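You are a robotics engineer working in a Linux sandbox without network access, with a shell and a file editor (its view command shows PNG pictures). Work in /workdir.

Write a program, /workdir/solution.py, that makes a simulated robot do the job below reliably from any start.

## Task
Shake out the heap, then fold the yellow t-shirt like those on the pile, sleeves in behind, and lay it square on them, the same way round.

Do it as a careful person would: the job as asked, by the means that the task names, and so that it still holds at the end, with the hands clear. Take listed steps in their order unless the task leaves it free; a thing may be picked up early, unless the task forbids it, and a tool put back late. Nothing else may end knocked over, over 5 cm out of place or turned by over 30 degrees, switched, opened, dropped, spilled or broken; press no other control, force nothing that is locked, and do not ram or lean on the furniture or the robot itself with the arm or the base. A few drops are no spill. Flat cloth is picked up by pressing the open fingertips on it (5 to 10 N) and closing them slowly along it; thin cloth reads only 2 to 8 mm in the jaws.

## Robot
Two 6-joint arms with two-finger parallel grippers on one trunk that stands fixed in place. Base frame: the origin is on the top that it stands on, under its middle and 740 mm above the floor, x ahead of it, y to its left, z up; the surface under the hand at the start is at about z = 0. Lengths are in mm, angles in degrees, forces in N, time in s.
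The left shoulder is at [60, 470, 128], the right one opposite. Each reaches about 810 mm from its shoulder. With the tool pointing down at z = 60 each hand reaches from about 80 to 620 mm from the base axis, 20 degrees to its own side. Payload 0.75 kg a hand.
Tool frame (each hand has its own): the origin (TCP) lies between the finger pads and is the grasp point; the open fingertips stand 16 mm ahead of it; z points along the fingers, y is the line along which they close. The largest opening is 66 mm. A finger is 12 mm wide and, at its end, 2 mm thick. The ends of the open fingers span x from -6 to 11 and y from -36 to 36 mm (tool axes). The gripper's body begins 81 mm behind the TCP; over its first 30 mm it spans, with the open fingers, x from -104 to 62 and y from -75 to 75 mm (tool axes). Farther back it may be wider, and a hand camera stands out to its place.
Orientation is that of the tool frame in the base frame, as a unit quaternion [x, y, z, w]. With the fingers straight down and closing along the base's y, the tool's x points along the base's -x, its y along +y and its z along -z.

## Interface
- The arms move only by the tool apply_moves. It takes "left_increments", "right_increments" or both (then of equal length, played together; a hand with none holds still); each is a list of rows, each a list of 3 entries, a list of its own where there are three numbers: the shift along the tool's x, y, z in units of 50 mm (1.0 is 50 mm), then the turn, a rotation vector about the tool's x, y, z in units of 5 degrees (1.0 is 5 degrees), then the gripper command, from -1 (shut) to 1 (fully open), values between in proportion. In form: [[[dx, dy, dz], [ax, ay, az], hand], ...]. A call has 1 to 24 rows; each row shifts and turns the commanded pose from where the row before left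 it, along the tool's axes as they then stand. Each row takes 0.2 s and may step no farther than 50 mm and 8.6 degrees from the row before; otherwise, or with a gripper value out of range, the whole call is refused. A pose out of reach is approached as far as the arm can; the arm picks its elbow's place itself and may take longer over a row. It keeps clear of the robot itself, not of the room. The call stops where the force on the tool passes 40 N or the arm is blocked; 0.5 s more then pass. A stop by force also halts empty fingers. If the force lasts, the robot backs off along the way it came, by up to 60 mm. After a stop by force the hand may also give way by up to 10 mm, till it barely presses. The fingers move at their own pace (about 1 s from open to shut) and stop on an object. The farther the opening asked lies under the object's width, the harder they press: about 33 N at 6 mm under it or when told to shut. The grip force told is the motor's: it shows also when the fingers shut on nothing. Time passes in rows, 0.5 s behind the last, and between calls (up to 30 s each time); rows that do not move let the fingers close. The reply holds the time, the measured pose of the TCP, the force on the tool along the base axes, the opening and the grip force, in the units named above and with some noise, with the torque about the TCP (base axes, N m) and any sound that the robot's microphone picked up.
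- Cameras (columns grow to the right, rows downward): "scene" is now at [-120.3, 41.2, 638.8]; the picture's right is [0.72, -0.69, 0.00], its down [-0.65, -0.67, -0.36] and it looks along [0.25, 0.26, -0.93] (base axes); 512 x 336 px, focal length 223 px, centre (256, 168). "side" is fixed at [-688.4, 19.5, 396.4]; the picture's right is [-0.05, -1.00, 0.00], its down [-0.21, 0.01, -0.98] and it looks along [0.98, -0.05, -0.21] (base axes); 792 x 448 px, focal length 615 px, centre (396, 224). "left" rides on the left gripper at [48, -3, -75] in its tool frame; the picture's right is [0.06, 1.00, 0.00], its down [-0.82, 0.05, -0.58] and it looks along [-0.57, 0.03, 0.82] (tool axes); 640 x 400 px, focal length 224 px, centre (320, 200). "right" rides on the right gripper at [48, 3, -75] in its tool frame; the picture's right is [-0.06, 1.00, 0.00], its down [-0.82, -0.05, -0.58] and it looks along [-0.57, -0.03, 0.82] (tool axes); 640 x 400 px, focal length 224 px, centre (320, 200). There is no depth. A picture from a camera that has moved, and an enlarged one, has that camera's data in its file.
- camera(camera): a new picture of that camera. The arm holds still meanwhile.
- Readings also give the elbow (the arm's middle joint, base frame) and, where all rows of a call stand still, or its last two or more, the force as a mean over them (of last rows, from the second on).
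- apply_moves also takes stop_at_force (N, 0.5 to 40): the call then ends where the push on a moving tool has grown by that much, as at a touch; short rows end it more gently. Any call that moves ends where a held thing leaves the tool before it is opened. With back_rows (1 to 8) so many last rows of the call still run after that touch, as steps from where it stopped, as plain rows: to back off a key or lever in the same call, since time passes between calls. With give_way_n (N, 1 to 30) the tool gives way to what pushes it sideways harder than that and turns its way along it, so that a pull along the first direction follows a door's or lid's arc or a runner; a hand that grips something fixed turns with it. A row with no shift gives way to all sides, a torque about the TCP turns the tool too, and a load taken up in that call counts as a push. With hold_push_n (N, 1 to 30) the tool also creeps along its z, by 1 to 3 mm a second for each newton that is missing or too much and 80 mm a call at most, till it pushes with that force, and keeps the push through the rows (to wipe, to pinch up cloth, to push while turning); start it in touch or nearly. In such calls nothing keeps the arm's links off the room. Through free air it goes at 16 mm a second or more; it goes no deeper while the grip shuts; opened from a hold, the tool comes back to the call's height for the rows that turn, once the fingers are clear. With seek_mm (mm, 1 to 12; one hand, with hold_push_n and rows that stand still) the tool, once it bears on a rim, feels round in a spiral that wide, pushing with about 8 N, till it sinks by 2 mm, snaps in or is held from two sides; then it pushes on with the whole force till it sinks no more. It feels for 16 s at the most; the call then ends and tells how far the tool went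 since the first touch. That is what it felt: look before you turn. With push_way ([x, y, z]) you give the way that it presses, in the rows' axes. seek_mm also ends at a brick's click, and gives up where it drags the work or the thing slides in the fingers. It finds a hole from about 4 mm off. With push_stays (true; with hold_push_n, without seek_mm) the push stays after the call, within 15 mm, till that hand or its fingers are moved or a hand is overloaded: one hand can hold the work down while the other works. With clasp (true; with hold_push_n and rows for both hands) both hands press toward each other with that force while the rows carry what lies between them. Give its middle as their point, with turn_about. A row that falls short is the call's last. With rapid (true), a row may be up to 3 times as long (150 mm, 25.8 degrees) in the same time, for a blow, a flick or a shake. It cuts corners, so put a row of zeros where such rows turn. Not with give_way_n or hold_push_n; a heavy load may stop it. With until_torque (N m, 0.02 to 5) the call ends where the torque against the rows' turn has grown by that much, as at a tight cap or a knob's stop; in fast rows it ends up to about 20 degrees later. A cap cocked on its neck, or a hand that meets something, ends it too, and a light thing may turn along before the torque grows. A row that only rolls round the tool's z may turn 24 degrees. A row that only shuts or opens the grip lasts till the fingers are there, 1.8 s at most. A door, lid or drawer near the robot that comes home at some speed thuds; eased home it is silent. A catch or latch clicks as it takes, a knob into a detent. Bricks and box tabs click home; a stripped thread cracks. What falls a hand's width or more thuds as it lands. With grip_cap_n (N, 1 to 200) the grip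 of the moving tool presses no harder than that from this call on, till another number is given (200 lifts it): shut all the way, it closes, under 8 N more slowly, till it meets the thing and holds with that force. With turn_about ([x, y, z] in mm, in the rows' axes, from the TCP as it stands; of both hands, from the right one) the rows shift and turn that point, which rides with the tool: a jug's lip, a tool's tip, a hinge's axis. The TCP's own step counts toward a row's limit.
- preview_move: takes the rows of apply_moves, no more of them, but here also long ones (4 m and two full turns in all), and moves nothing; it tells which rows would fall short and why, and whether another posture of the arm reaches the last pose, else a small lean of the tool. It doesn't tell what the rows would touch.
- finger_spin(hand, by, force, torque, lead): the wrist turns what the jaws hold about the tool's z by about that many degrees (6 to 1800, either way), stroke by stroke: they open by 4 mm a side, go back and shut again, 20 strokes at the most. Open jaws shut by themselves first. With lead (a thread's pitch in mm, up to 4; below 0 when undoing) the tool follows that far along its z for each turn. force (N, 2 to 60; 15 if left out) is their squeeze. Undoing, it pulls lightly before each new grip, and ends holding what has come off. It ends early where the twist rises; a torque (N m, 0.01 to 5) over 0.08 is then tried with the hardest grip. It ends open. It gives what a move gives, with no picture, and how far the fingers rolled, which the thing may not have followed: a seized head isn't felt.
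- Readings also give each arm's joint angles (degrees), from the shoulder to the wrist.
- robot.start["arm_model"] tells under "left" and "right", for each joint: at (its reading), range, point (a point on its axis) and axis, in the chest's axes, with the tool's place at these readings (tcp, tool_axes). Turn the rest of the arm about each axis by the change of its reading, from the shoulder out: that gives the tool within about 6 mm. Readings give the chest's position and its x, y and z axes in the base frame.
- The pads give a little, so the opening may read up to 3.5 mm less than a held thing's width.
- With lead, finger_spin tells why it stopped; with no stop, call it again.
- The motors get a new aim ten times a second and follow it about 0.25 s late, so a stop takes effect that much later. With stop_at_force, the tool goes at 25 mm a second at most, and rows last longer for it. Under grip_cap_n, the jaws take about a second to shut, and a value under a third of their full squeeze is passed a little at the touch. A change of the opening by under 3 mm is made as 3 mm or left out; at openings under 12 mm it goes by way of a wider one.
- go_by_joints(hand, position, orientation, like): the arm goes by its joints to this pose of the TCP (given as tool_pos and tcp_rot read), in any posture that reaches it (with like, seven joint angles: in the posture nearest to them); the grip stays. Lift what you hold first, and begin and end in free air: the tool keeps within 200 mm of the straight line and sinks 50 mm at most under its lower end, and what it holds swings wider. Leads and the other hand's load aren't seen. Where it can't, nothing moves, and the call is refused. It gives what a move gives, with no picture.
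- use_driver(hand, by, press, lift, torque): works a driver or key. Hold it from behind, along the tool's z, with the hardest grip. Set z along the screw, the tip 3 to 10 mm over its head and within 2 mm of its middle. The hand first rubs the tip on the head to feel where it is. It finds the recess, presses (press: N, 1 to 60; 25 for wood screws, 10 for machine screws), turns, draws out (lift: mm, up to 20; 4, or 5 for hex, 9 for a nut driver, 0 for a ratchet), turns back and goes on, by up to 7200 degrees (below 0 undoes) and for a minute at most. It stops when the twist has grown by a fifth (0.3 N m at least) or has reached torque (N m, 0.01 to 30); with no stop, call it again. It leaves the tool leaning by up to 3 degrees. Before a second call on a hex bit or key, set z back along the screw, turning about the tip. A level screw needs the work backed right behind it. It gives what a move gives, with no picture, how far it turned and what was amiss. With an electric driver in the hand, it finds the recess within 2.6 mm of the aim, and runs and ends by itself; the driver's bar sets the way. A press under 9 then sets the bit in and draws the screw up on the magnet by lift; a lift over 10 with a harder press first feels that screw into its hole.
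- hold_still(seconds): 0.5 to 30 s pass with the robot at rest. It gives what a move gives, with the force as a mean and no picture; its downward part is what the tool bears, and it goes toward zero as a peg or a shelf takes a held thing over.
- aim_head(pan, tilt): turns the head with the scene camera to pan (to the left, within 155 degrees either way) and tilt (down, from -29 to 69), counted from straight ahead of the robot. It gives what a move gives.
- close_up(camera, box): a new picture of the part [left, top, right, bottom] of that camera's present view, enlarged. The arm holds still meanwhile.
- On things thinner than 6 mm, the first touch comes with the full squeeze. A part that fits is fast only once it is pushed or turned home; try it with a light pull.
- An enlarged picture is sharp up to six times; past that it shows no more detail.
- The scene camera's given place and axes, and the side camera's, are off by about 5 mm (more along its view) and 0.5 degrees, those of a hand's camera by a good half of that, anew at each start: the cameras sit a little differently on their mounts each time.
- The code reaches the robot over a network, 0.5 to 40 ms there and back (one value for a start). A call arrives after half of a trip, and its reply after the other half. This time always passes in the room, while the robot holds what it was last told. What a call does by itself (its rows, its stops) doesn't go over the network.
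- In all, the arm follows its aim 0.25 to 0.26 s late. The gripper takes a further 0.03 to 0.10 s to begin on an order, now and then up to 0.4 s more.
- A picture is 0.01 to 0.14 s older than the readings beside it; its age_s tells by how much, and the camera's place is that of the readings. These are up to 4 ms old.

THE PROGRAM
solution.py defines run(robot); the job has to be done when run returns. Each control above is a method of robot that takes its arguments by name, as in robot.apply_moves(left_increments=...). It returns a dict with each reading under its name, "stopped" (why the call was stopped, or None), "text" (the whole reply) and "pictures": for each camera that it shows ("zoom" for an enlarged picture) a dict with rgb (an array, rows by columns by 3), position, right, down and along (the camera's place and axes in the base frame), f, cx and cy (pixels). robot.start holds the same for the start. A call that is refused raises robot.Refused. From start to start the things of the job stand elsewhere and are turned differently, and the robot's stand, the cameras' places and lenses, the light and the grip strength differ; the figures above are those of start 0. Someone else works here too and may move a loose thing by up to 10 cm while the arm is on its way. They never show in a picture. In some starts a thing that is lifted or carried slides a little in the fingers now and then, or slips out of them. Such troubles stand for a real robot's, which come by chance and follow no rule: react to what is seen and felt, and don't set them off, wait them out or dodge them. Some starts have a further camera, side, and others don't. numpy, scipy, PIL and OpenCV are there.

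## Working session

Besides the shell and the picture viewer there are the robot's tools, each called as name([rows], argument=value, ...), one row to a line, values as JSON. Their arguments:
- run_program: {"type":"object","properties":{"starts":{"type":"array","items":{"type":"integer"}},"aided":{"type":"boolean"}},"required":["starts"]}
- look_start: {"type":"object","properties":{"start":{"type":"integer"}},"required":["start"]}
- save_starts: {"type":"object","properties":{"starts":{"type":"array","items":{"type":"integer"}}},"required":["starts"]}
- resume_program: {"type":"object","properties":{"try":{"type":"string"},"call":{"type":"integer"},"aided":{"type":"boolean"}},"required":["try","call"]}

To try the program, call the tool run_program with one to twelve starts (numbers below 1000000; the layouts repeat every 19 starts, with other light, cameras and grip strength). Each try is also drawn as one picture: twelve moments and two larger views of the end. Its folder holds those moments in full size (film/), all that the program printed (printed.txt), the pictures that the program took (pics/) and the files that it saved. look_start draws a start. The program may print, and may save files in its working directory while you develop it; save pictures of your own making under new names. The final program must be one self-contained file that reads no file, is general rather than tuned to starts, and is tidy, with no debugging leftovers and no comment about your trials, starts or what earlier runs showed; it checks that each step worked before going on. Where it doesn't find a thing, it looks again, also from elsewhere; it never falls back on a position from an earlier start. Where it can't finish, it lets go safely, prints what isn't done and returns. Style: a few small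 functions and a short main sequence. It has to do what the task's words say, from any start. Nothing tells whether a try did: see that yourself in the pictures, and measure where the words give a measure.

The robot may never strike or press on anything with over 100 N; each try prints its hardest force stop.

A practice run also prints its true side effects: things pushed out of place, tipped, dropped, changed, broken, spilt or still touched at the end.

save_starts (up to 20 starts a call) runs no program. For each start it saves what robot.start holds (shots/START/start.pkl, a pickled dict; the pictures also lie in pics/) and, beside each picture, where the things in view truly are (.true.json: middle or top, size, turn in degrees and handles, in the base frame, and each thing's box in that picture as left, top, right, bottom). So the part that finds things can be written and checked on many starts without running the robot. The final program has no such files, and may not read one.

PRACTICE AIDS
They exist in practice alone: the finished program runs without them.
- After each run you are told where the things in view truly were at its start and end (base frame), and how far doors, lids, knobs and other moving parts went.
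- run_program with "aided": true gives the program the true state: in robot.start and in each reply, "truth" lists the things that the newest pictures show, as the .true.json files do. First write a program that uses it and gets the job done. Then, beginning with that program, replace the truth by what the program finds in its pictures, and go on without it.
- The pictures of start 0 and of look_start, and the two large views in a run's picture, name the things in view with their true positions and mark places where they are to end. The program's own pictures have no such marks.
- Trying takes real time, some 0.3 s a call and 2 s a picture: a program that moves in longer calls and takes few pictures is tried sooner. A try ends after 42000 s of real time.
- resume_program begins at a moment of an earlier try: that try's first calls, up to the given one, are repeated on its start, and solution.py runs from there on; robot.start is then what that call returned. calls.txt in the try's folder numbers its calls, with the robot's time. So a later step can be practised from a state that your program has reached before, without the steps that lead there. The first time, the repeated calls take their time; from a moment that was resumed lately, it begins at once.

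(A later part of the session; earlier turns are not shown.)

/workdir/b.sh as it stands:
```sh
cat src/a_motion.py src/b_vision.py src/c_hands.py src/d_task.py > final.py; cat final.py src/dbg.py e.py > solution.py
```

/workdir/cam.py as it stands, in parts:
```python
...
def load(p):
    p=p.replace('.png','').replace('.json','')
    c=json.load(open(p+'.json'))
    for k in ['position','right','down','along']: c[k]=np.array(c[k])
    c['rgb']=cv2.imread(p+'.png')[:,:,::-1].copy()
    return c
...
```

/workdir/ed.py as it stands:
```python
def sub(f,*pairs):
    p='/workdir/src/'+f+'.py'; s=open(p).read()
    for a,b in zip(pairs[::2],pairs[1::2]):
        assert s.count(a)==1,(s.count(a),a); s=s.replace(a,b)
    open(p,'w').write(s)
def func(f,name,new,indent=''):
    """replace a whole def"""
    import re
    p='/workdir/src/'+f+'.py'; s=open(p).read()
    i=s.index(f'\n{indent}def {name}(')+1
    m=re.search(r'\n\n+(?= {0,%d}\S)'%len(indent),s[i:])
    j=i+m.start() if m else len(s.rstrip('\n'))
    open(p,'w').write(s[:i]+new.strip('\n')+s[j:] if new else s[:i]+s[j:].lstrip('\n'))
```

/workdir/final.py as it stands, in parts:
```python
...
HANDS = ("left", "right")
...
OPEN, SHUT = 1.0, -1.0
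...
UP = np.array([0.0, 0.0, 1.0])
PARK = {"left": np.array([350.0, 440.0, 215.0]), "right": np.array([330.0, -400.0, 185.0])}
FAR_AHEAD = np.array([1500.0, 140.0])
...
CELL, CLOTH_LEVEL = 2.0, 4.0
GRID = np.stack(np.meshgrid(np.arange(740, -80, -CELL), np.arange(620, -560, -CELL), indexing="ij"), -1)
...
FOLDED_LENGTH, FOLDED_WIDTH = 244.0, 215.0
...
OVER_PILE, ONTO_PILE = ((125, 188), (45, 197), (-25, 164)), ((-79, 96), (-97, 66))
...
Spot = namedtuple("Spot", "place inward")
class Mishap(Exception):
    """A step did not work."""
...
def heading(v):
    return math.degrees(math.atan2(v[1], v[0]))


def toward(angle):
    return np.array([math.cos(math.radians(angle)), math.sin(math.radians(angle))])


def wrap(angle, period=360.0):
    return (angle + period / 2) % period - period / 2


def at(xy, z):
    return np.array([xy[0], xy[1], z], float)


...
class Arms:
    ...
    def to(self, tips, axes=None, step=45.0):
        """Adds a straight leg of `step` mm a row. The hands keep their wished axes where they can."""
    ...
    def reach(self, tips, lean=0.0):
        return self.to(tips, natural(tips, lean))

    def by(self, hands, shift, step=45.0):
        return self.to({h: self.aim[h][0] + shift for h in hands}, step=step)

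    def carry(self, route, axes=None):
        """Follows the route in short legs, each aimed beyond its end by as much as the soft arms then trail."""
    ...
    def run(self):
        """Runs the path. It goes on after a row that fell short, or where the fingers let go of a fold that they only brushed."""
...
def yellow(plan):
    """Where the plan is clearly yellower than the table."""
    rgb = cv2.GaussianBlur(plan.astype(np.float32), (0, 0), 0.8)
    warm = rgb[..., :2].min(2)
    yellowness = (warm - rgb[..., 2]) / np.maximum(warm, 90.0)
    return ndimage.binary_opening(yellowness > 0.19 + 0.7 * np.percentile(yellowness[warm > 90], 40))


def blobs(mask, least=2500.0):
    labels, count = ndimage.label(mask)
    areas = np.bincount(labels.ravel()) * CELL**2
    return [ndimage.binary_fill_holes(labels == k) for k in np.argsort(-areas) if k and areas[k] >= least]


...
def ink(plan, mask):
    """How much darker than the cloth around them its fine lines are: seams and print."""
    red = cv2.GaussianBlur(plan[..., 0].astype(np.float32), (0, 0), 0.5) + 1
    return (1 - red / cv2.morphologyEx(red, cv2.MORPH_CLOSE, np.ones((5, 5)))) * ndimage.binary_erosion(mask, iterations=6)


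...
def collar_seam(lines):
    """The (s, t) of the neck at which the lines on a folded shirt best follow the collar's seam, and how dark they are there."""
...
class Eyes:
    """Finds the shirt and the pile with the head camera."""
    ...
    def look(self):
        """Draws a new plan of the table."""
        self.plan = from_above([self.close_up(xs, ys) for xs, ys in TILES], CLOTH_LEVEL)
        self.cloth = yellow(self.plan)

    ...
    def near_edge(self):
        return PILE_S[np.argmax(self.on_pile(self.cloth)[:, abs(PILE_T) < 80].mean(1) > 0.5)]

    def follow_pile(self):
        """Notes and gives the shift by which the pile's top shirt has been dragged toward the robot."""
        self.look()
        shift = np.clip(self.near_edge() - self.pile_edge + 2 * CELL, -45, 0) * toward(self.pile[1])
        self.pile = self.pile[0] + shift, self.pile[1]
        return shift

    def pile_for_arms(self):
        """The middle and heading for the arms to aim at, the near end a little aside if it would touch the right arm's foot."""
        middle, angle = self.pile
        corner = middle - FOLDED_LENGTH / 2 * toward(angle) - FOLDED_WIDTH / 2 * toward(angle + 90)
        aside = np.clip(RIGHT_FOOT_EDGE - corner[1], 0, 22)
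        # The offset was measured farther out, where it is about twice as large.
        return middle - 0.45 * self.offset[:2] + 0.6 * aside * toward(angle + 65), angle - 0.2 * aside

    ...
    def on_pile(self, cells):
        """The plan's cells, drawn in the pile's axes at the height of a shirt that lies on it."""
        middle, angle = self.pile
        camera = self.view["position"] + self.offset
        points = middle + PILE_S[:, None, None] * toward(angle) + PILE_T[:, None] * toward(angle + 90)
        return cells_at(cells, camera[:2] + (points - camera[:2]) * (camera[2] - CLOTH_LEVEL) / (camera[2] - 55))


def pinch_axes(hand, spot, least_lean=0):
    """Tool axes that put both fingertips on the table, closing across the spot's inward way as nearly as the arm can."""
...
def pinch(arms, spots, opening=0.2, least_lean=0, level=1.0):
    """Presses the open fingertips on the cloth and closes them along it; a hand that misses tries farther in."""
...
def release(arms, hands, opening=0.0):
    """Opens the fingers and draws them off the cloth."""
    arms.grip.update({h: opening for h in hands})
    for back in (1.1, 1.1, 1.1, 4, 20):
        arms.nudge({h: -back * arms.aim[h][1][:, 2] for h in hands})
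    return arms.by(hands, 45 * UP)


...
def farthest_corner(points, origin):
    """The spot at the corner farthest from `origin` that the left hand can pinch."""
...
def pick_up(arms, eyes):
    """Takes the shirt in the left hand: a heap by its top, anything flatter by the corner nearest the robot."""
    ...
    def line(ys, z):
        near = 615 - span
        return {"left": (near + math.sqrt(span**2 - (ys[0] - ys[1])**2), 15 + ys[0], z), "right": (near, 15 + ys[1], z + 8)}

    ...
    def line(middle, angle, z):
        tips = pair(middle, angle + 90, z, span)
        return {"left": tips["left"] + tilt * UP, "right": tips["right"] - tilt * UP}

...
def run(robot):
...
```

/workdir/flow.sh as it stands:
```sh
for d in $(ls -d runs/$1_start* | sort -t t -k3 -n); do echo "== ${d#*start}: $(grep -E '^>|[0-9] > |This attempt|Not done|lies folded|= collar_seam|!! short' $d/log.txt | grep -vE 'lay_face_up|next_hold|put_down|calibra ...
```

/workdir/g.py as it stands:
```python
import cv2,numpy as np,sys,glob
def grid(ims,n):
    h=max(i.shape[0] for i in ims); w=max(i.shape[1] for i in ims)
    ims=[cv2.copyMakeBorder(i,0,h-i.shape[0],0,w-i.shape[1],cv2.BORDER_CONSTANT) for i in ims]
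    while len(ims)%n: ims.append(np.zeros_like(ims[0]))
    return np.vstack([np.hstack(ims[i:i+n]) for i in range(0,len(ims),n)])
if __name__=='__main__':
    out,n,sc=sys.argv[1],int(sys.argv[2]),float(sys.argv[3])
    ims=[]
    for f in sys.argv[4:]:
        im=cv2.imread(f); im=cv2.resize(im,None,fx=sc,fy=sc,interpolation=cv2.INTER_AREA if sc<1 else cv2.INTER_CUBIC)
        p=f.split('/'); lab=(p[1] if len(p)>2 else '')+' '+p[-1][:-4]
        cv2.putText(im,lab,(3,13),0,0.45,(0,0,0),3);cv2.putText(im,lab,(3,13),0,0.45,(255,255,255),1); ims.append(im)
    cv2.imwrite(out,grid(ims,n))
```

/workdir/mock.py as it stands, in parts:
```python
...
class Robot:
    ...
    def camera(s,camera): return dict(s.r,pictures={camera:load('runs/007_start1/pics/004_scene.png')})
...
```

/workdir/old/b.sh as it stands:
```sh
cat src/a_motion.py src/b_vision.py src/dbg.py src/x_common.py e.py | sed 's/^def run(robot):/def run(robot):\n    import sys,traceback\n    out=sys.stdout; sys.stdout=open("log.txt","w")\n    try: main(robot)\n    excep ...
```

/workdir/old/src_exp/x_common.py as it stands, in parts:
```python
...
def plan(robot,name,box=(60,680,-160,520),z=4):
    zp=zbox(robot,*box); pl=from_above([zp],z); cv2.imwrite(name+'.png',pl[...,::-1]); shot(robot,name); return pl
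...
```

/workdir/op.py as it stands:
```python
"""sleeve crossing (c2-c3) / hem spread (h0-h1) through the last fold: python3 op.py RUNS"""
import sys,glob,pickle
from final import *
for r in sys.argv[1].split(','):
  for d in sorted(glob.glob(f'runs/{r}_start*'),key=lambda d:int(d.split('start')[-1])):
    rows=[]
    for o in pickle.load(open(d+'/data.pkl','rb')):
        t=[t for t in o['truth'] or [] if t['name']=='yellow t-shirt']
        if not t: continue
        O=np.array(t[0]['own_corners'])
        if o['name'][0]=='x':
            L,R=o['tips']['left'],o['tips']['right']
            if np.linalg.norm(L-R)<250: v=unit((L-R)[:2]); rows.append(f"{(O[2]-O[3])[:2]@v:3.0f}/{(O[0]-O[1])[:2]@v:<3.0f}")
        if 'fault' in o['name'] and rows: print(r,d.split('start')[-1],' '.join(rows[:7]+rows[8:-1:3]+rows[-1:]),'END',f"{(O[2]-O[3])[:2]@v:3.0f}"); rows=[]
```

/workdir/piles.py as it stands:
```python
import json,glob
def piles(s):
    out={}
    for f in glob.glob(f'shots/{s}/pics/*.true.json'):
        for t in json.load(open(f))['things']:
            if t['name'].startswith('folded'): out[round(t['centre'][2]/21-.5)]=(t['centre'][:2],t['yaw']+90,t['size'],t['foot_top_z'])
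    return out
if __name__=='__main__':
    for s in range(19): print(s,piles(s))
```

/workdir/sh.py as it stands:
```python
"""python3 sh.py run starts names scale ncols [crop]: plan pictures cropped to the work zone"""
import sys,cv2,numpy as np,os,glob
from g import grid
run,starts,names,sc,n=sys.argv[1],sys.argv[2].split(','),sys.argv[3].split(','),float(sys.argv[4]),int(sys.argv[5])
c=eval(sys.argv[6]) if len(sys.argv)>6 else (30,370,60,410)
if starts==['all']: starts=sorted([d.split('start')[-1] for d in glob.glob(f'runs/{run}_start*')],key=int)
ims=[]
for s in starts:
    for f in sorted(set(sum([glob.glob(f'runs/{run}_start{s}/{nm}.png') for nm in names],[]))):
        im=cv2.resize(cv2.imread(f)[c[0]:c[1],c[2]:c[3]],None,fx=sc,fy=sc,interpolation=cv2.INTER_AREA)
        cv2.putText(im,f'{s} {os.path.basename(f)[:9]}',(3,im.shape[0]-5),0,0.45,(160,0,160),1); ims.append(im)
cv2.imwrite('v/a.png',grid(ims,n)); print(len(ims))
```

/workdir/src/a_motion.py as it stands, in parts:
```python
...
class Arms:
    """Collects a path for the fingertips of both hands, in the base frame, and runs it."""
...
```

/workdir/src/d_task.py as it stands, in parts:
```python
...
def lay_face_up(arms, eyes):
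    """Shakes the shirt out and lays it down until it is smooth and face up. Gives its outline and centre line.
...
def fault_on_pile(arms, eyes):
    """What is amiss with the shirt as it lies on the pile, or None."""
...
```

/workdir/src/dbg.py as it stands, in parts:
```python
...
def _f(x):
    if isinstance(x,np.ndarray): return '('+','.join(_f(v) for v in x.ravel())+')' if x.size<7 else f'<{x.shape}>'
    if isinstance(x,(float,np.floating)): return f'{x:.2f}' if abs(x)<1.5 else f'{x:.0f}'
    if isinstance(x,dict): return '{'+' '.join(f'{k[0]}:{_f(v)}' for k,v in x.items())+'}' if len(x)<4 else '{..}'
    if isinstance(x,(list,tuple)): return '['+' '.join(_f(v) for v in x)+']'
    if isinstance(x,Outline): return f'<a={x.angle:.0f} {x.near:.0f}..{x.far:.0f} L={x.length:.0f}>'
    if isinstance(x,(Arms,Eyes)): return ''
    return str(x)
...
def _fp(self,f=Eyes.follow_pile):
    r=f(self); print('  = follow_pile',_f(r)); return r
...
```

```bash
cd /workdir; python3 sh.py 046 172 'x0[3-9]_s*,x1[0-3]_s*' 1 6 '(0,448,0,792)' >/dev/null; python3 - <<'E'
import glob,cv2
from g import grid
fs=sorted(glob.glob('runs/046_start172/x*_scene.png'))[2:12]; print(len(glob.glob('runs/046_start172/x*_side.png')))
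cv2.imwrite('v/a.png',grid([cv2.resize(cv2.imread(f)[70:270,250:440],None,fx=1.8,fy=1.8) for f in fs],5))
import pickle,numpy as np
for o in pickle.load(open('runs/046_start172/data.pkl','rb')):
    if o['name'][0]=='x' and int(o['name'][1:])<17: print(o['name'],*[o['tips'][h].round() for h in ('left','right')],[t['centre'] for t in o['truth'] if t['name'][0]=='f' and t['centre'][2]>20])
E
```

```text
20
x01 [399. 167.  10.] [388.  33.   1.] [[97.0, -203.0, 31.0]]
x02 [247. -15. 168.] [ 283. -146.  151.] [[97.0, -203.0, 31.0]]
x03 [ 248. -105.  165.] [ 289. -240.  156.] [[97.0, -203.0, 31.0]]
x04 [ 222. -108.  177.] [ 264. -245.  171.] [[97.0, -203.0, 31.0]]
x05 [ 205. -107.  189.] [ 244. -242.  177.] [[97.0, -203.0, 31.0]]
x06 [ 176. -117.  186.] [ 219. -246.  186.] [[97.0, -203.0, 31.0]]
x07 [ 151. -123.  187.] [ 194. -255.  189.] [[89.0, -206.0, 33.0]]
x08 [ 124. -131.  198.] [ 165. -266.  193.] [[59.0, -208.0, 35.0]]
x09 [ 102. -136.  191.] [ 142. -272.  183.] [[59.0, -208.0, 31.0]]
x10 [  77. -144.  178.] [ 120. -281.  171.] [[59.0, -208.0, 31.0]]
x11 [  58. -152.  174.] [ 100. -285.  160.] [[59.0, -208.0, 31.0]]
x12 [  38. -157.  151.] [  77. -289.  142.] [[59.0, -208.0, 31.0]]
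x13 [  16. -158.  127.] [  57. -293.  125.] [[59.0, -208.0, 31.0]]
x14 [  -9. -163.  128.] [  33. -301.  110.] [[59.0, -208.0, 31.0]]
x15 [ -31. -170.  106.] [  13. -302.   95.] [[59.0, -208.0, 31.0]]
x16 [ -38. -173.   88.] [   4. -304.   77.] [[59.0, -208.0, 31.0]]
```

View /workdir/v/a.png

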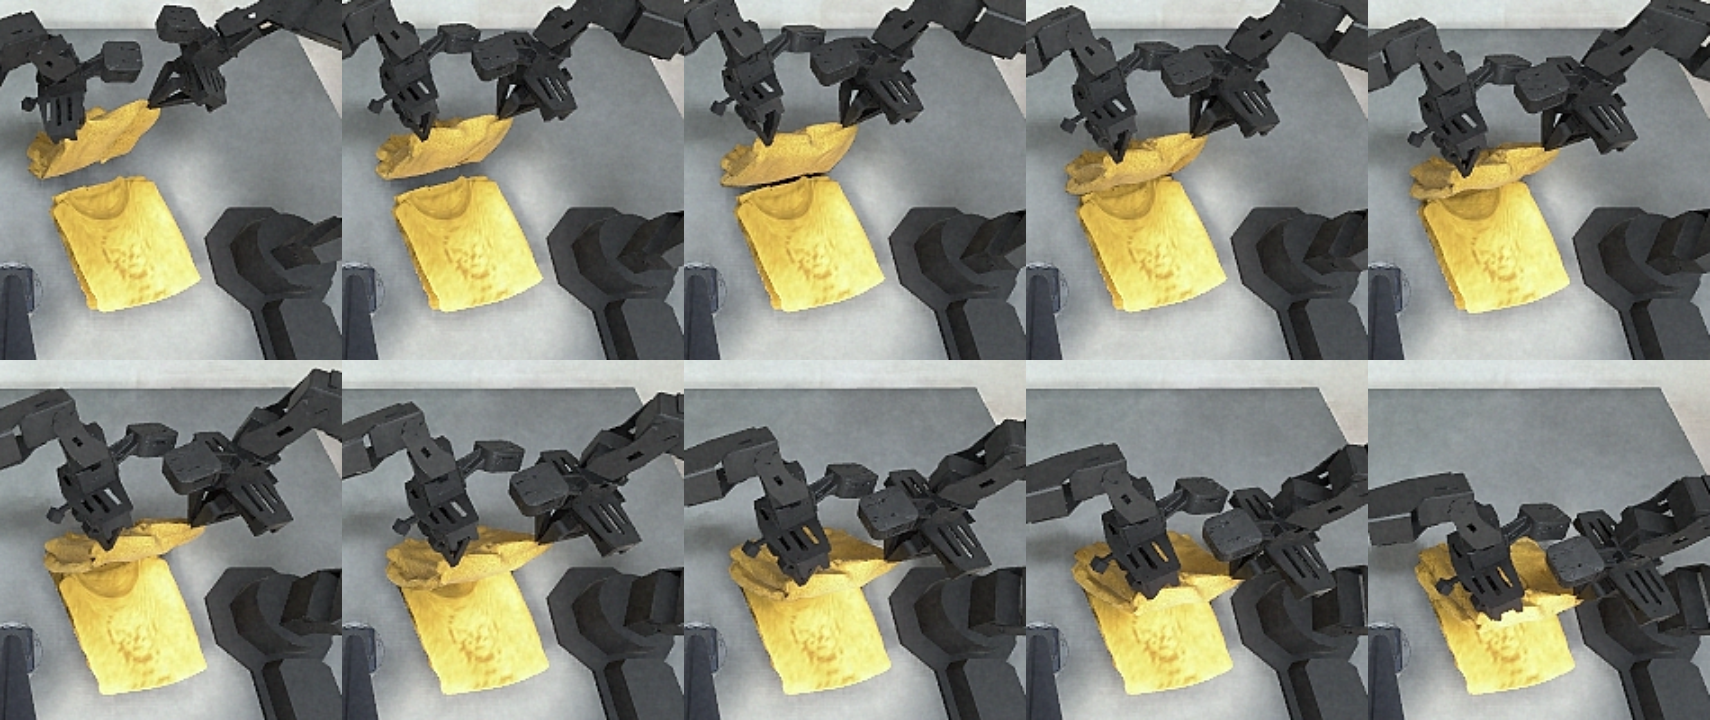

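```bash
cd /workdir; python3 op.py 046 | cut -c1-110; cp -r src src_046; python3 - <<'E'
from ed import sub,func
sub('a_motion','((125, 188), (45, 197), (-25, 164))','((125, 205), (45, 212), (-25, 164))')
sub('b_vision','''    red = cv2.GaussianBlur(plan[..., 0].astype(np.float32), (0, 0), 0.5) + 1
    return (1 - red / cv2.morphologyEx(red, cv2.MORPH_CLOSE, np.ones((5, 5))))''','''    green = cv2.GaussianBlur(plan[..., 1].astype(np.float32), (0, 0), 0.5) + 1
    return (1 - green / cv2.morphologyEx(green, cv2.MORPH_CLOSE, np.ones((5, 5))))''')
func('b_vision','follow_pile','''
    def pile_dragged(self):
        """How far the pile's top shirt has surely been dragged toward the robot."""
        self.look()
        return np.clip(self.pile_edge - self.near_edge() - CELL, 0, 50)
''','    ')
sub('d_task','''    return spots if all(pinch_axes(h, spot) is not None for h, spot in spots.items()) else None
''','''    left, right = (spots[h].place if h in spots else tips[h] for h in HANDS)
    return spots if left[1] - right[1] > 150 and all(pinch_axes(h, spot) is not None for h, spot in spots.items()) else None
''',
'''            pinch(arms, {"left": farthest_corner(points, FAR_AHEAD)}, 0.4)
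            take_by_ends''','''            pinch(arms, {"left": farthest_corner(points, (1500, 700))}, 0.4)
            take_by_ends''',
'''    pick_up(arms, eyes)
    for _ in range(4):
        take_by_ends''','''    for _ in range(4):
        take_by_ends''',
'''    pile = pile + eyes.follow_pile()
    arms.carry([line(pile + shift * way, angle, z) for shift, z in ONTO_PILE])
    release(arms, HANDS, -0.1).by(HANDS, np.array([60.0, 0.0, 100.0]))
''','''    dragged = eyes.pile_dragged()
    arms.carry([line(pile + (shift - dragged) * way, angle, z) for shift, z in ONTO_PILE])
    release(arms, HANDS, -0.1).by(HANDS, np.array([60.0, 0.0, 100.0]))
    if dragged > 8:
        push_back(arms, pile - (FOLDED_LENGTH / 2 + 8) * way, way, dragged)
''',
'''def fold_onto_pile(''','''def push_back(arms, edge, way, distance):
    """Pushes the pile's top shirt, with what lies on it, along `way` until its near edge is in its place again."""
    start = edge - (distance + 35) * way
    axes = pinch_axes("right", Spot(start, way))
    if axes is None:
        raise Mishap("the pile is out of reach")
    arms.grip["right"] = OPEN
    arms.reach({"left": PARK["left"]}).to({"right": at(start, 150)}, {"right": axes}).to({"right": at(start, 50)}).run()
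    arms.carry([{"right": at(place, 28)} for place in (start, edge)])
    arms.by(["right"], at(-30 * way, 0)).by(["right"], 130 * UP)


def fold_onto_pile(''',
'''            if folded:
                take_back(arms, eyes)
            folded = False
''','''            (take_back if folded else pick_up)(arms, eyes)
            folded = False
''')
func('d_task','take_back','''
def take_back(arms, eyes):
    """Takes the shirt on the pile by its left shoulder; one that lies mostly on the table is picked up there."""
    eyes.look()
    if eyes.pile is None or blobs(eyes.cloth & ~eyes.pile_area, 20000):
        return pick_up(arms, eyes)
    pile, angle = eyes.pile_for_arms()
    pinch(arms, {"left": Spot(pile + 103 * toward(angle + 39), -toward(angle + 39))}, 0.4, level=45.0)
''')
sub('dbg','''def _fp(self,f=Eyes.follow_pile):
    r=f(self); print('  = follow_pile',_f(r)); return r
Eyes.follow_pile=_fp''','''def _fp(self,f=Eyes.pile_dragged):
    r=f(self); print('  = pile_dragged',_f(r)); return r
Eyes.pile_dragged=_fp''',"put_down take_back'.split()","put_down take_back push_back'.split()","if DBG['stage'] in('fold_onto_pile','take_back') and","if DBG['stage'] in('fold_onto_pile',) and")
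E
sh b.sh; cat > t1.py <<'E'
import glob,pickle,os
from final import *
from piles import piles
rng=np.random.default_rng(0)
for l in range(19):
    c,a=piles(l).get(1,([56,-199],15))[:2]; c=np.array(c); o=[];q=[]
    for k in range(6):
        p=c+rng.uniform(-15,15,2); ax=pinch_axes('left',Spot(p+(103-12*(k%3))*toward(a+39),-toward(a+39))); o.append('-' if ax is None else '%.0f/%.0f'%(math.degrees(math.acos(-ax[2,2])),wrap(heading(ax[:,1])-a-129,180)))
        ax=pinch_axes('right',Spot(p-(165+8*k)*toward(a),toward(a))); q.append('-' if ax is None else '%.0f'%wrap(heading(ax[:,1])-a-90,180))
    print(l,*o,'|',*q)
A=[];C=[]
for d in sorted(glob.glob('runs/0[34]*_start*')):
    if not os.path.exists(d+'/data.pkl'): continue
    D=pickle.load(open(d+'/data.pkl','rb')); area=None
    for o in D:
        if o['name'][0]!='p' or o.get('pile') is None: continue
        pl=cv2.imread(f"{d}/{o['name']}.png")[...,::-1]
        if 'fold_onto' in o['name'] and area is None:
            B=[b for b in blobs(yellow(pl)) if GRID[b][:,1].mean()<-100]
            if B: area=ndimage.binary_dilation(B[0],iterations=4)
        if 'fault' in o['name'] and area is not None:
            m=yellow(pl); b=blobs(m&~area,100); A.append(int(b[0].sum()*4) if b else 0)
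            E=Eyes.__new__(Eyes); E.pile=o['pile']; E.offset=o['offset']; E.view={'position':o['cam']}
            neck,cl=collar_seam(E.on_pile(ink(pl,m))); t=[t for t in o['truth'] or [] if t['name']=='yellow t-shirt']
            if t: n=np.array(t[0]['neck'][:2])-o['pile'][0]; C.append((*(neck-[n@toward(o['pile'][1]),n@toward(o['pile'][1]+90)]),cl,d[5:]))
print(sorted(A)[-12:],len(A)); X=np.array([c[:3] for c in C]); print('neck err',X.mean(0),X.std(0),'clearness low',[(round(c[2],3),c[3]) for c in sorted(C,key=lambda c:c[2])[:6]],'outliers',[(round(c[0]),round(c[1]),c[3]) for c in C if max(abs(c[0]-2),abs(c[1]+2))>16])
E
python3 t1.py
```

```text
046 171 113/92   89/72   86/72   90/73   89/69   85/77   84/100  84/103  84/106  84/108  84/107 END  84
046 172 145/98   84/93   82/96   78/111  74/126  67/141  61/158  63/213  62/208  61/203  61/201 END  61
046 174 156/95   85/66   83/62   73/70   74/77   73/101  70/114  70/139  70/143  71/148  71/150 END  71
046 175 143/94  105/95  106/99  108/113 101/127  99/139 101/146  97/142  98/141  98/146 END  98
046 176 149/101 115/99  115/99  113/98  110/99  111/97  110/98  111/103 110/99  113/101 END 112
046 178 144/72   97/77   97/89   95/96   73/110  72/112  72/119  68/117  69/118  70/121  68/122 END  68
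046 180 146/77   85/98   84/137  80/144  73/151  70/167  72/157  72/150  70/147  70/154  69/154 END  70
046 181 150/64   96/38   97/36   95/40   93/48   90/78   90/82   90/89   88/90   90/93   90/93  END  90
046 183 141/91  102/82  101/81  106/90  106/95  104/105 104/116 104/114 103/114 103/119 104/118 END 104
046 188 149/50   98/26   96/13   99/44   99/44   96/63   98/82   92/82   91/84   94/86   94/85  END  94
0 40/20 45/20 50/10 45/10 45/10 50/20 | 0 0 0 0 0 0
1 15/0 15/0 15/0 10/0 15/0 15/0 | 0 0 0 0 0 0
2 45/50 50/40 50/40 45/50 45/40 50/40 | 0 0 0 0 0 0
3 35/10 35/20 50/10 50/10 35/10 40/10 | 0 0 0 0 0 0
4 40/30 40/40 45/40 50/30 40/30 50/30 | 0 0 0 0 0 0
5 45/10 40/10 40/10 45/0 50/10 40/10 | 0 0 0 0 0 0
6 35/20 45/20 40/20 50/20 50/20 40/20 | 0 0 0 0 0 0
7 45/-50 45/-50 45/-50 50/-40 40/50 45/-50 | 0 0 0 0 0 0
8 35/0 45/0 40/10 40/0 45/0 40/0 | 0 0 0 0 0 0
9 45/20 50/30 50/30 40/30 50/30 50/30 | 0 0 0 0 0 0
10 40/20 45/20 45/20 45/20 40/20 45/20 | 0 0 0 0 0 0
11 5/0 10/0 15/0 10/0 10/0 20/0 | 0 0 0 0 0 0
12 10/0 15/0 15/0 15/0 15/0 20/0 | 0 0 0 0 0 0
13 45/0 45/0 40/0 25/0 40/0 30/0 | 0 0 0 0 0 0
14 40/20 40/10 45/20 35/20 45/10 40/20 | 0 0 0 0 0 0
15 50/20 35/20 50/20 50/10 40/20 40/20 | 0 0 0 0 0 0
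16 45/20 40/20 45/10 40/20 40/20 45/20 | 0 0 0 0 0 0
17 25/0 35/0 30/0 25/0 25/0 30/0 | 0 0 0 0 0 0
18 45/50 50/40 50/50 45/50 45/50 45/50 | 0 0 0 0 0 0
[8808, 9204, 9328, 9416, 9520, 9536, 9656, 9836, 9904, 10168, 10484, 13632] 74
neck err [ 2.58114312 -3.34569408  0.03635166] [8.47327333e+00 5.72940245e+00 6.15636561e-03] clearness low [(np.float32(0.021), '035_start116'), (np.float32(0.022), '039_start132'), (np.float32(0.024), '034_start111'), (np.float32(0.026), '033_start45'), (np.float32(0.027), '038_start146'), (np.float32(0.027), '034_start108')] outliers [(20, -13, '033_start45'), (-21, -9, '033_start56'), (-27, -13, '034_start111'), (8, -24, '036_start121'), (-29, -6, '039_start150')]
```

```bash
cd /workdir; grep -n -E "fault_on_pile t=|as_pile|follow_pile" runs/046_start172/log.txt | cut -c1-80 | head; grep -n apply_moves runs/046_start172/calls.txt | awk '$2>122 && $2<140'; python3 -c "
import pickle
d=pickle.load(open('runs/046_start172/data.pkl','rb'))
print([(o['offset'],o['pile']) for o in d if 'fold_onto' in o['name']])"
```

```text
12:  = as_pile [(100,-199) 17]
46:  = as_pile [(100,-199) 17]
63:  = as_pile [(100,-199) 17]
79:  = follow_pile (-32,-10)
86:> fault_on_pile t= 130.7
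87:      fault_on_pile t=136.3 real=2538 | l (308,364,212) e(0,-1,-6) ln=6 F(6,-
88:      fault_on_pile t=137.2 real=2539 | l (346,440,210) e(-3,0,-4) ln=1 F(-8,
108:  = as_pile [(63,-204) 15]
107:107 122.1 s apply_moves
110:110 123.2 s apply_moves
113:113 124.0 s apply_moves
116:116 124.9 s apply_moves
125:125 126.2 s apply_moves
128:128 127.1 s apply_moves
131:131 128.1 s apply_moves
134:134 129.0 s apply_moves
137:137 129.8 s apply_moves
140:140 130.7 s apply_moves
143:143 136.3 s apply_moves
144:144 137.2 s apply_moves
[(array([2.96265689, 5.91856595, 0.        ]), (array([ 100.1725184 , -198.84233372]), 17.474773406982422)), (array([2.96265689, 5.91856595, 0.        ]), (array([ 100.14867198, -198.95503531]), 17.474773406982422))]
```

```bash
cd /workdir; cat > e.py <<'E'
DBG['limit']=330
def main(robot):
    arms,eyes=Arms(robot),Eyes(robot); eyes.offset=np.array([2.96,5.92,0]); eyes.pile=(np.array([100.15,-198.9]),17.47)
    eyes.pile_area=(abs((GRID-eyes.pile[0]-(10,-12))@toward(17.5))<142)&(abs((GRID-eyes.pile[0]-(10,-12))@toward(107.5))<128)
    pile,angle=eyes.pile_for_arms(); way=toward(angle)
    release(arms, HANDS, -0.1).by(HANDS, np.array([60.0, 0.0, 100.0]))
    push_back(arms, pile - (FOLDED_LENGTH / 2 + 8) * way, way, 36)
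    print('FAULT',fault_on_pile(arms,eyes))
    take_back(arms,eyes); print('##',robot.camera(camera='scene')['truth'])
    lay_face_up(arms,eyes)
E
sh b.sh; python3 -c "import solution"
```

```text
(no output)
```

resume_program(try="046_start172", call=140, aided=true)

```text
start 172: the program ran to its end; ended at 156 s after 20 calls; force stops 0; side effects: none; picture: runs/047_start172/film.png
truly, at the start (base frame, mm): yellow t-shirt middle [79.0, 212.0, 36.0], its own corners (two of the hem, then the upper outer ends) [[6.0, 216.0, 3.0], [91.0, 233.0, 20.0], [95.0, 111.0, 1.0], [25.0, 289.0, 1.0]], the middle of its top edge [171.0, 164.0, 3.0], 17% lying open; folded yellow t-shirt middle [97.0, -203.0, 31.0], turned -73.0 degrees; folded yellow t-shirt middle [106.0, -190.0, 10.0], turned -76.0 degrees
truly, at the end (base frame, mm): yellow t-shirt middle [86.0, -215.0, 50.0], its own corners (two of the hem, then the upper outer ends) [[164.0, -112.0, 47.0], [221.0, -304.0, 2.0], [149.0, -173.0, 52.0], [153.0, -236.0, 48.0]], the middle of its top edge [206.0, -185.0, 43.0], 31% lying open; folded yellow t-shirt middle [91.0, -200.0, 31.0], turned -80.0 degrees; folded yellow t-shirt middle [117.0, -188.0, 10.0], turned -77.0 degrees
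solution.py", line 270, in run
    raise Mishap(trouble)
<run_path>.Mishap: the way is out of reach
```

```bash
cd /workdir; sh flow.sh 047; sed -n 1,26p runs/047_start172/log.txt | cut -c1-190 | sed 's/real=[0-9]* //; s/^ *//'; python3 ev.py 047; python3 - <<'E'
import glob,cv2,os
from g import grid
ims=[cv2.resize(cv2.imread('v/a.png'),(300,300))]
for f in sorted(glob.glob('runs/047_start172/p*.png'))[2:13]:
    im=cv2.resize(cv2.imread(f)[20:400,50:430],(300,300),interpolation=cv2.INTER_AREA); cv2.putText(im,os.path.basename(f)[:12],(3,im.shape[0]-5),0,0.45,(160,0,160),1); ims.append(im)
cv2.imwrite('v/a.png',grid(ims,6))
E
```

```text
== 172: push_back@0   !! short n: row 13 (row 13: joint 6 at its end (1 is at the shoulder   !! short n: row 1 (row 1: joint 6 at its end (1 is at the shoulder);   !! short n: row 1 (row 1: joint 6 at its end (1 is at the shoulder);   !! short n: row 1 (row 1: joint 6 at its end (1 is at the shoulder);   !! short n: row 1 (row 1: joint 6 at its end (1 is at the shoulder);   !! short n: row 1 (row 1: joint 6 at its end (1 is at the shoulder);   !! short n: row 1 (row 1: joint 6 at its end (1 is at the shoulder);   !! short n: row 1 (row 1: joint 6 at its end (1 is at the shoulder);   !! short n: row 1 (row 1: joint 6 at its end (1 is at the shoulder);   !! short n: row 1 (row 1: joint 6 at its end (1 is at the shoulder);   !! short n: row 1 (row 1: joint 6 at its end (1 is at the shoulder);   !! short n: row 1 (row 1: joint 6 at its end (1 is at the shoulder);   !! short n: row 1 (row 1: joint 6 at its end (1 is at the shoulder); 
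> push_back t= 0
push_back t=137.2 | l (309,358,211) e(0,-6,-7) ln=6 F(8,-3,3) w=30.2 g=0 | r (55,-309,229) e(0,1,-4) ln=5 F(0,-3,-5) w=66.1 g=0
push_back t=141.2 | l (346,440,209) e(-3,0,-6) ln=1 F(-6,0,-3) w=30.2 g=0 | r (-94,-261,53) e(-1,1,3) ln=0 F(-1,1,4) w=66.1 g=0
push_back t=141.9 | l (347,440,209) e(-3,0,-6) ln=1 F(-6,0,-3) w=30.2 g=0 | r (-94,-262,27) e(-2,1,2) ln=0 F(0,3,4) w=66.1 g=0
push_back t=142.7 | l (347,440,209) e(-3,0,-6) ln=1 F(-5,0,-2) w=30.2 g=0 | r (-60,-257,20) e(-2,-4,-5) ln=1 F(-4,6,0) w=66.1 g=0
push_back t=143.4 | l (347,440,209) e(-3,0,-6) ln=1 F(-5,0,-2) w=30.2 g=0 | r (-26,-244,24) e(-3,-7,-9) ln=2 F(0,-1,-7) w=66.1 g=0
> fault_on_pile t= 143.4
fault_on_pile t=146.6 | l (348,440,209) e(-2,0,-5) ln=1 F(-3,0,-1) w=30.2 g=0 | r (79,-296,167) e(0,0,0) ln=1 F(0,7,2) w=66.1 g=0
!! short n: row 13 (row 13: joint 6 at its end (1 is at the shoulder); short by 18.0 mm and 8.0 degrees)
fault_on_pile t=147.4 | l (348,440,209) e(-2,0,-5) ln=1 F(-3,0,-1) w=30.2 g=0 | r (79,-297,167) e(0,0,0) ln=1 F(-1,7,3) w=66.1 g=0
!! short n: row 1 (row 1: joint 6 at its end (1 is at the shoulder); short by 21.0 mm and 7.0 degrees)
fault_on_pile t=148.1 | l (348,440,209) e(-2,0,-5) ln=1 F(-4,0,0) w=30.2 g=0 | r (79,-298,167) e(0,0,0) ln=1 F(2,6,4) w=66.1 g=0
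!! short n: row 1 (row 1: joint 6 at its end (1 is at the shoulder); short by 21.0 mm and 7.0 degrees)
fault_on_pile t=148.9 | l (348,440,209) e(-2,0,-5) ln=1 F(-4,0,0) w=30.2 g=0 | r (79,-298,167) e(0,0,0) ln=1 F(1,5,2) w=66.1 g=0
!! short n: row 1 (row 1: joint 6 at its end (1 is at the shoulder); short by 19.0 mm and 7.0 degrees)
fault_on_pile t=149.6 | l (348,440,209) e(-2,0,-5) ln=1 F(-4,0,-1) w=30.2 g=0 | r (78,-299,167) e(0,0,0) ln=1 F(2,3,0) w=66.1 g=0
!! short n: row 1 (row 1: joint 6 at its end (1 is at the shoulder); short by 19.0 mm and 7.0 degrees)
fault_on_pile t=150.4 | l (348,440,209) e(-2,0,-5) ln=1 F(-3,0,0) w=30.2 g=0 | r (78,-299,167) e(0,0,0) ln=1 F(0,7,2) w=66.1 g=0
!! short n: row 1 (row 1: joint 6 at its end (1 is at the shoulder); short by 19.0 mm and 7.0 degrees)
fault_on_pile t=151.1 | l (348,440,209) e(-2,0,-5) ln=1 F(-4,0,0) w=30.2 g=0 | r (78,-299,167) e(0,0,0) ln=2 F(2,6,2) w=66.1 g=0
!! short n: row 1 (row 1: joint 6 at its end (1 is at the shoulder); short by 21.0 mm and 7.0 degrees)
fault_on_pile t=151.9 | l (348,440,209) e(-1,0,-5) ln=1 F(-3,0,-1) w=30.2 g=0 | r (78,-300,167) e(0,0,0) ln=2 F(0,5,0) w=66.1 g=0
!! short n: row 1 (row 1: joint 6 at its end (1 is at the shoulder); short by 20.0 mm and 7.0 degrees)
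fault_on_pile t=152.6 | l (348,440,209) e(-2,0,-5) ln=1 F(-2,0,0) w=30.2 g=0 | r (78,-300,167) e(0,0,0) ln=2 F(0,5,1) w=66.1 g=0
!! short n: row 1 (row 1: joint 6 at its end (1 is at the shoulder); short by 21.0 mm and 7.0 degrees)
fault_on_pile t=153.4 | l (348,440,209) e(-2,0,-5) ln=1 F(-3,-1,0) w=30.2 g=0 | r (78,-300,168) e(0,0,0) ln=2 F(1,6,2) w=66.1 g=0Traceback (most recent call last):
  File "/workdir/ev.py", line 24, in <module>
    cv2.imwrite('v/a.png',grid(ims,min(len(ims),6 if len(ims)>8 else 4)))
                          ~~~~^^^^^^^^^^^^^^^^^^^^^^^^^^^^^^^^^^^^^^^^^^
  File "/workdir/g.py", line 3, in grid
    h=max(i.shape[0] for i in ims); w=max(i.shape[1] for i in ims)
ValueError: max() iterable argument is empty
```

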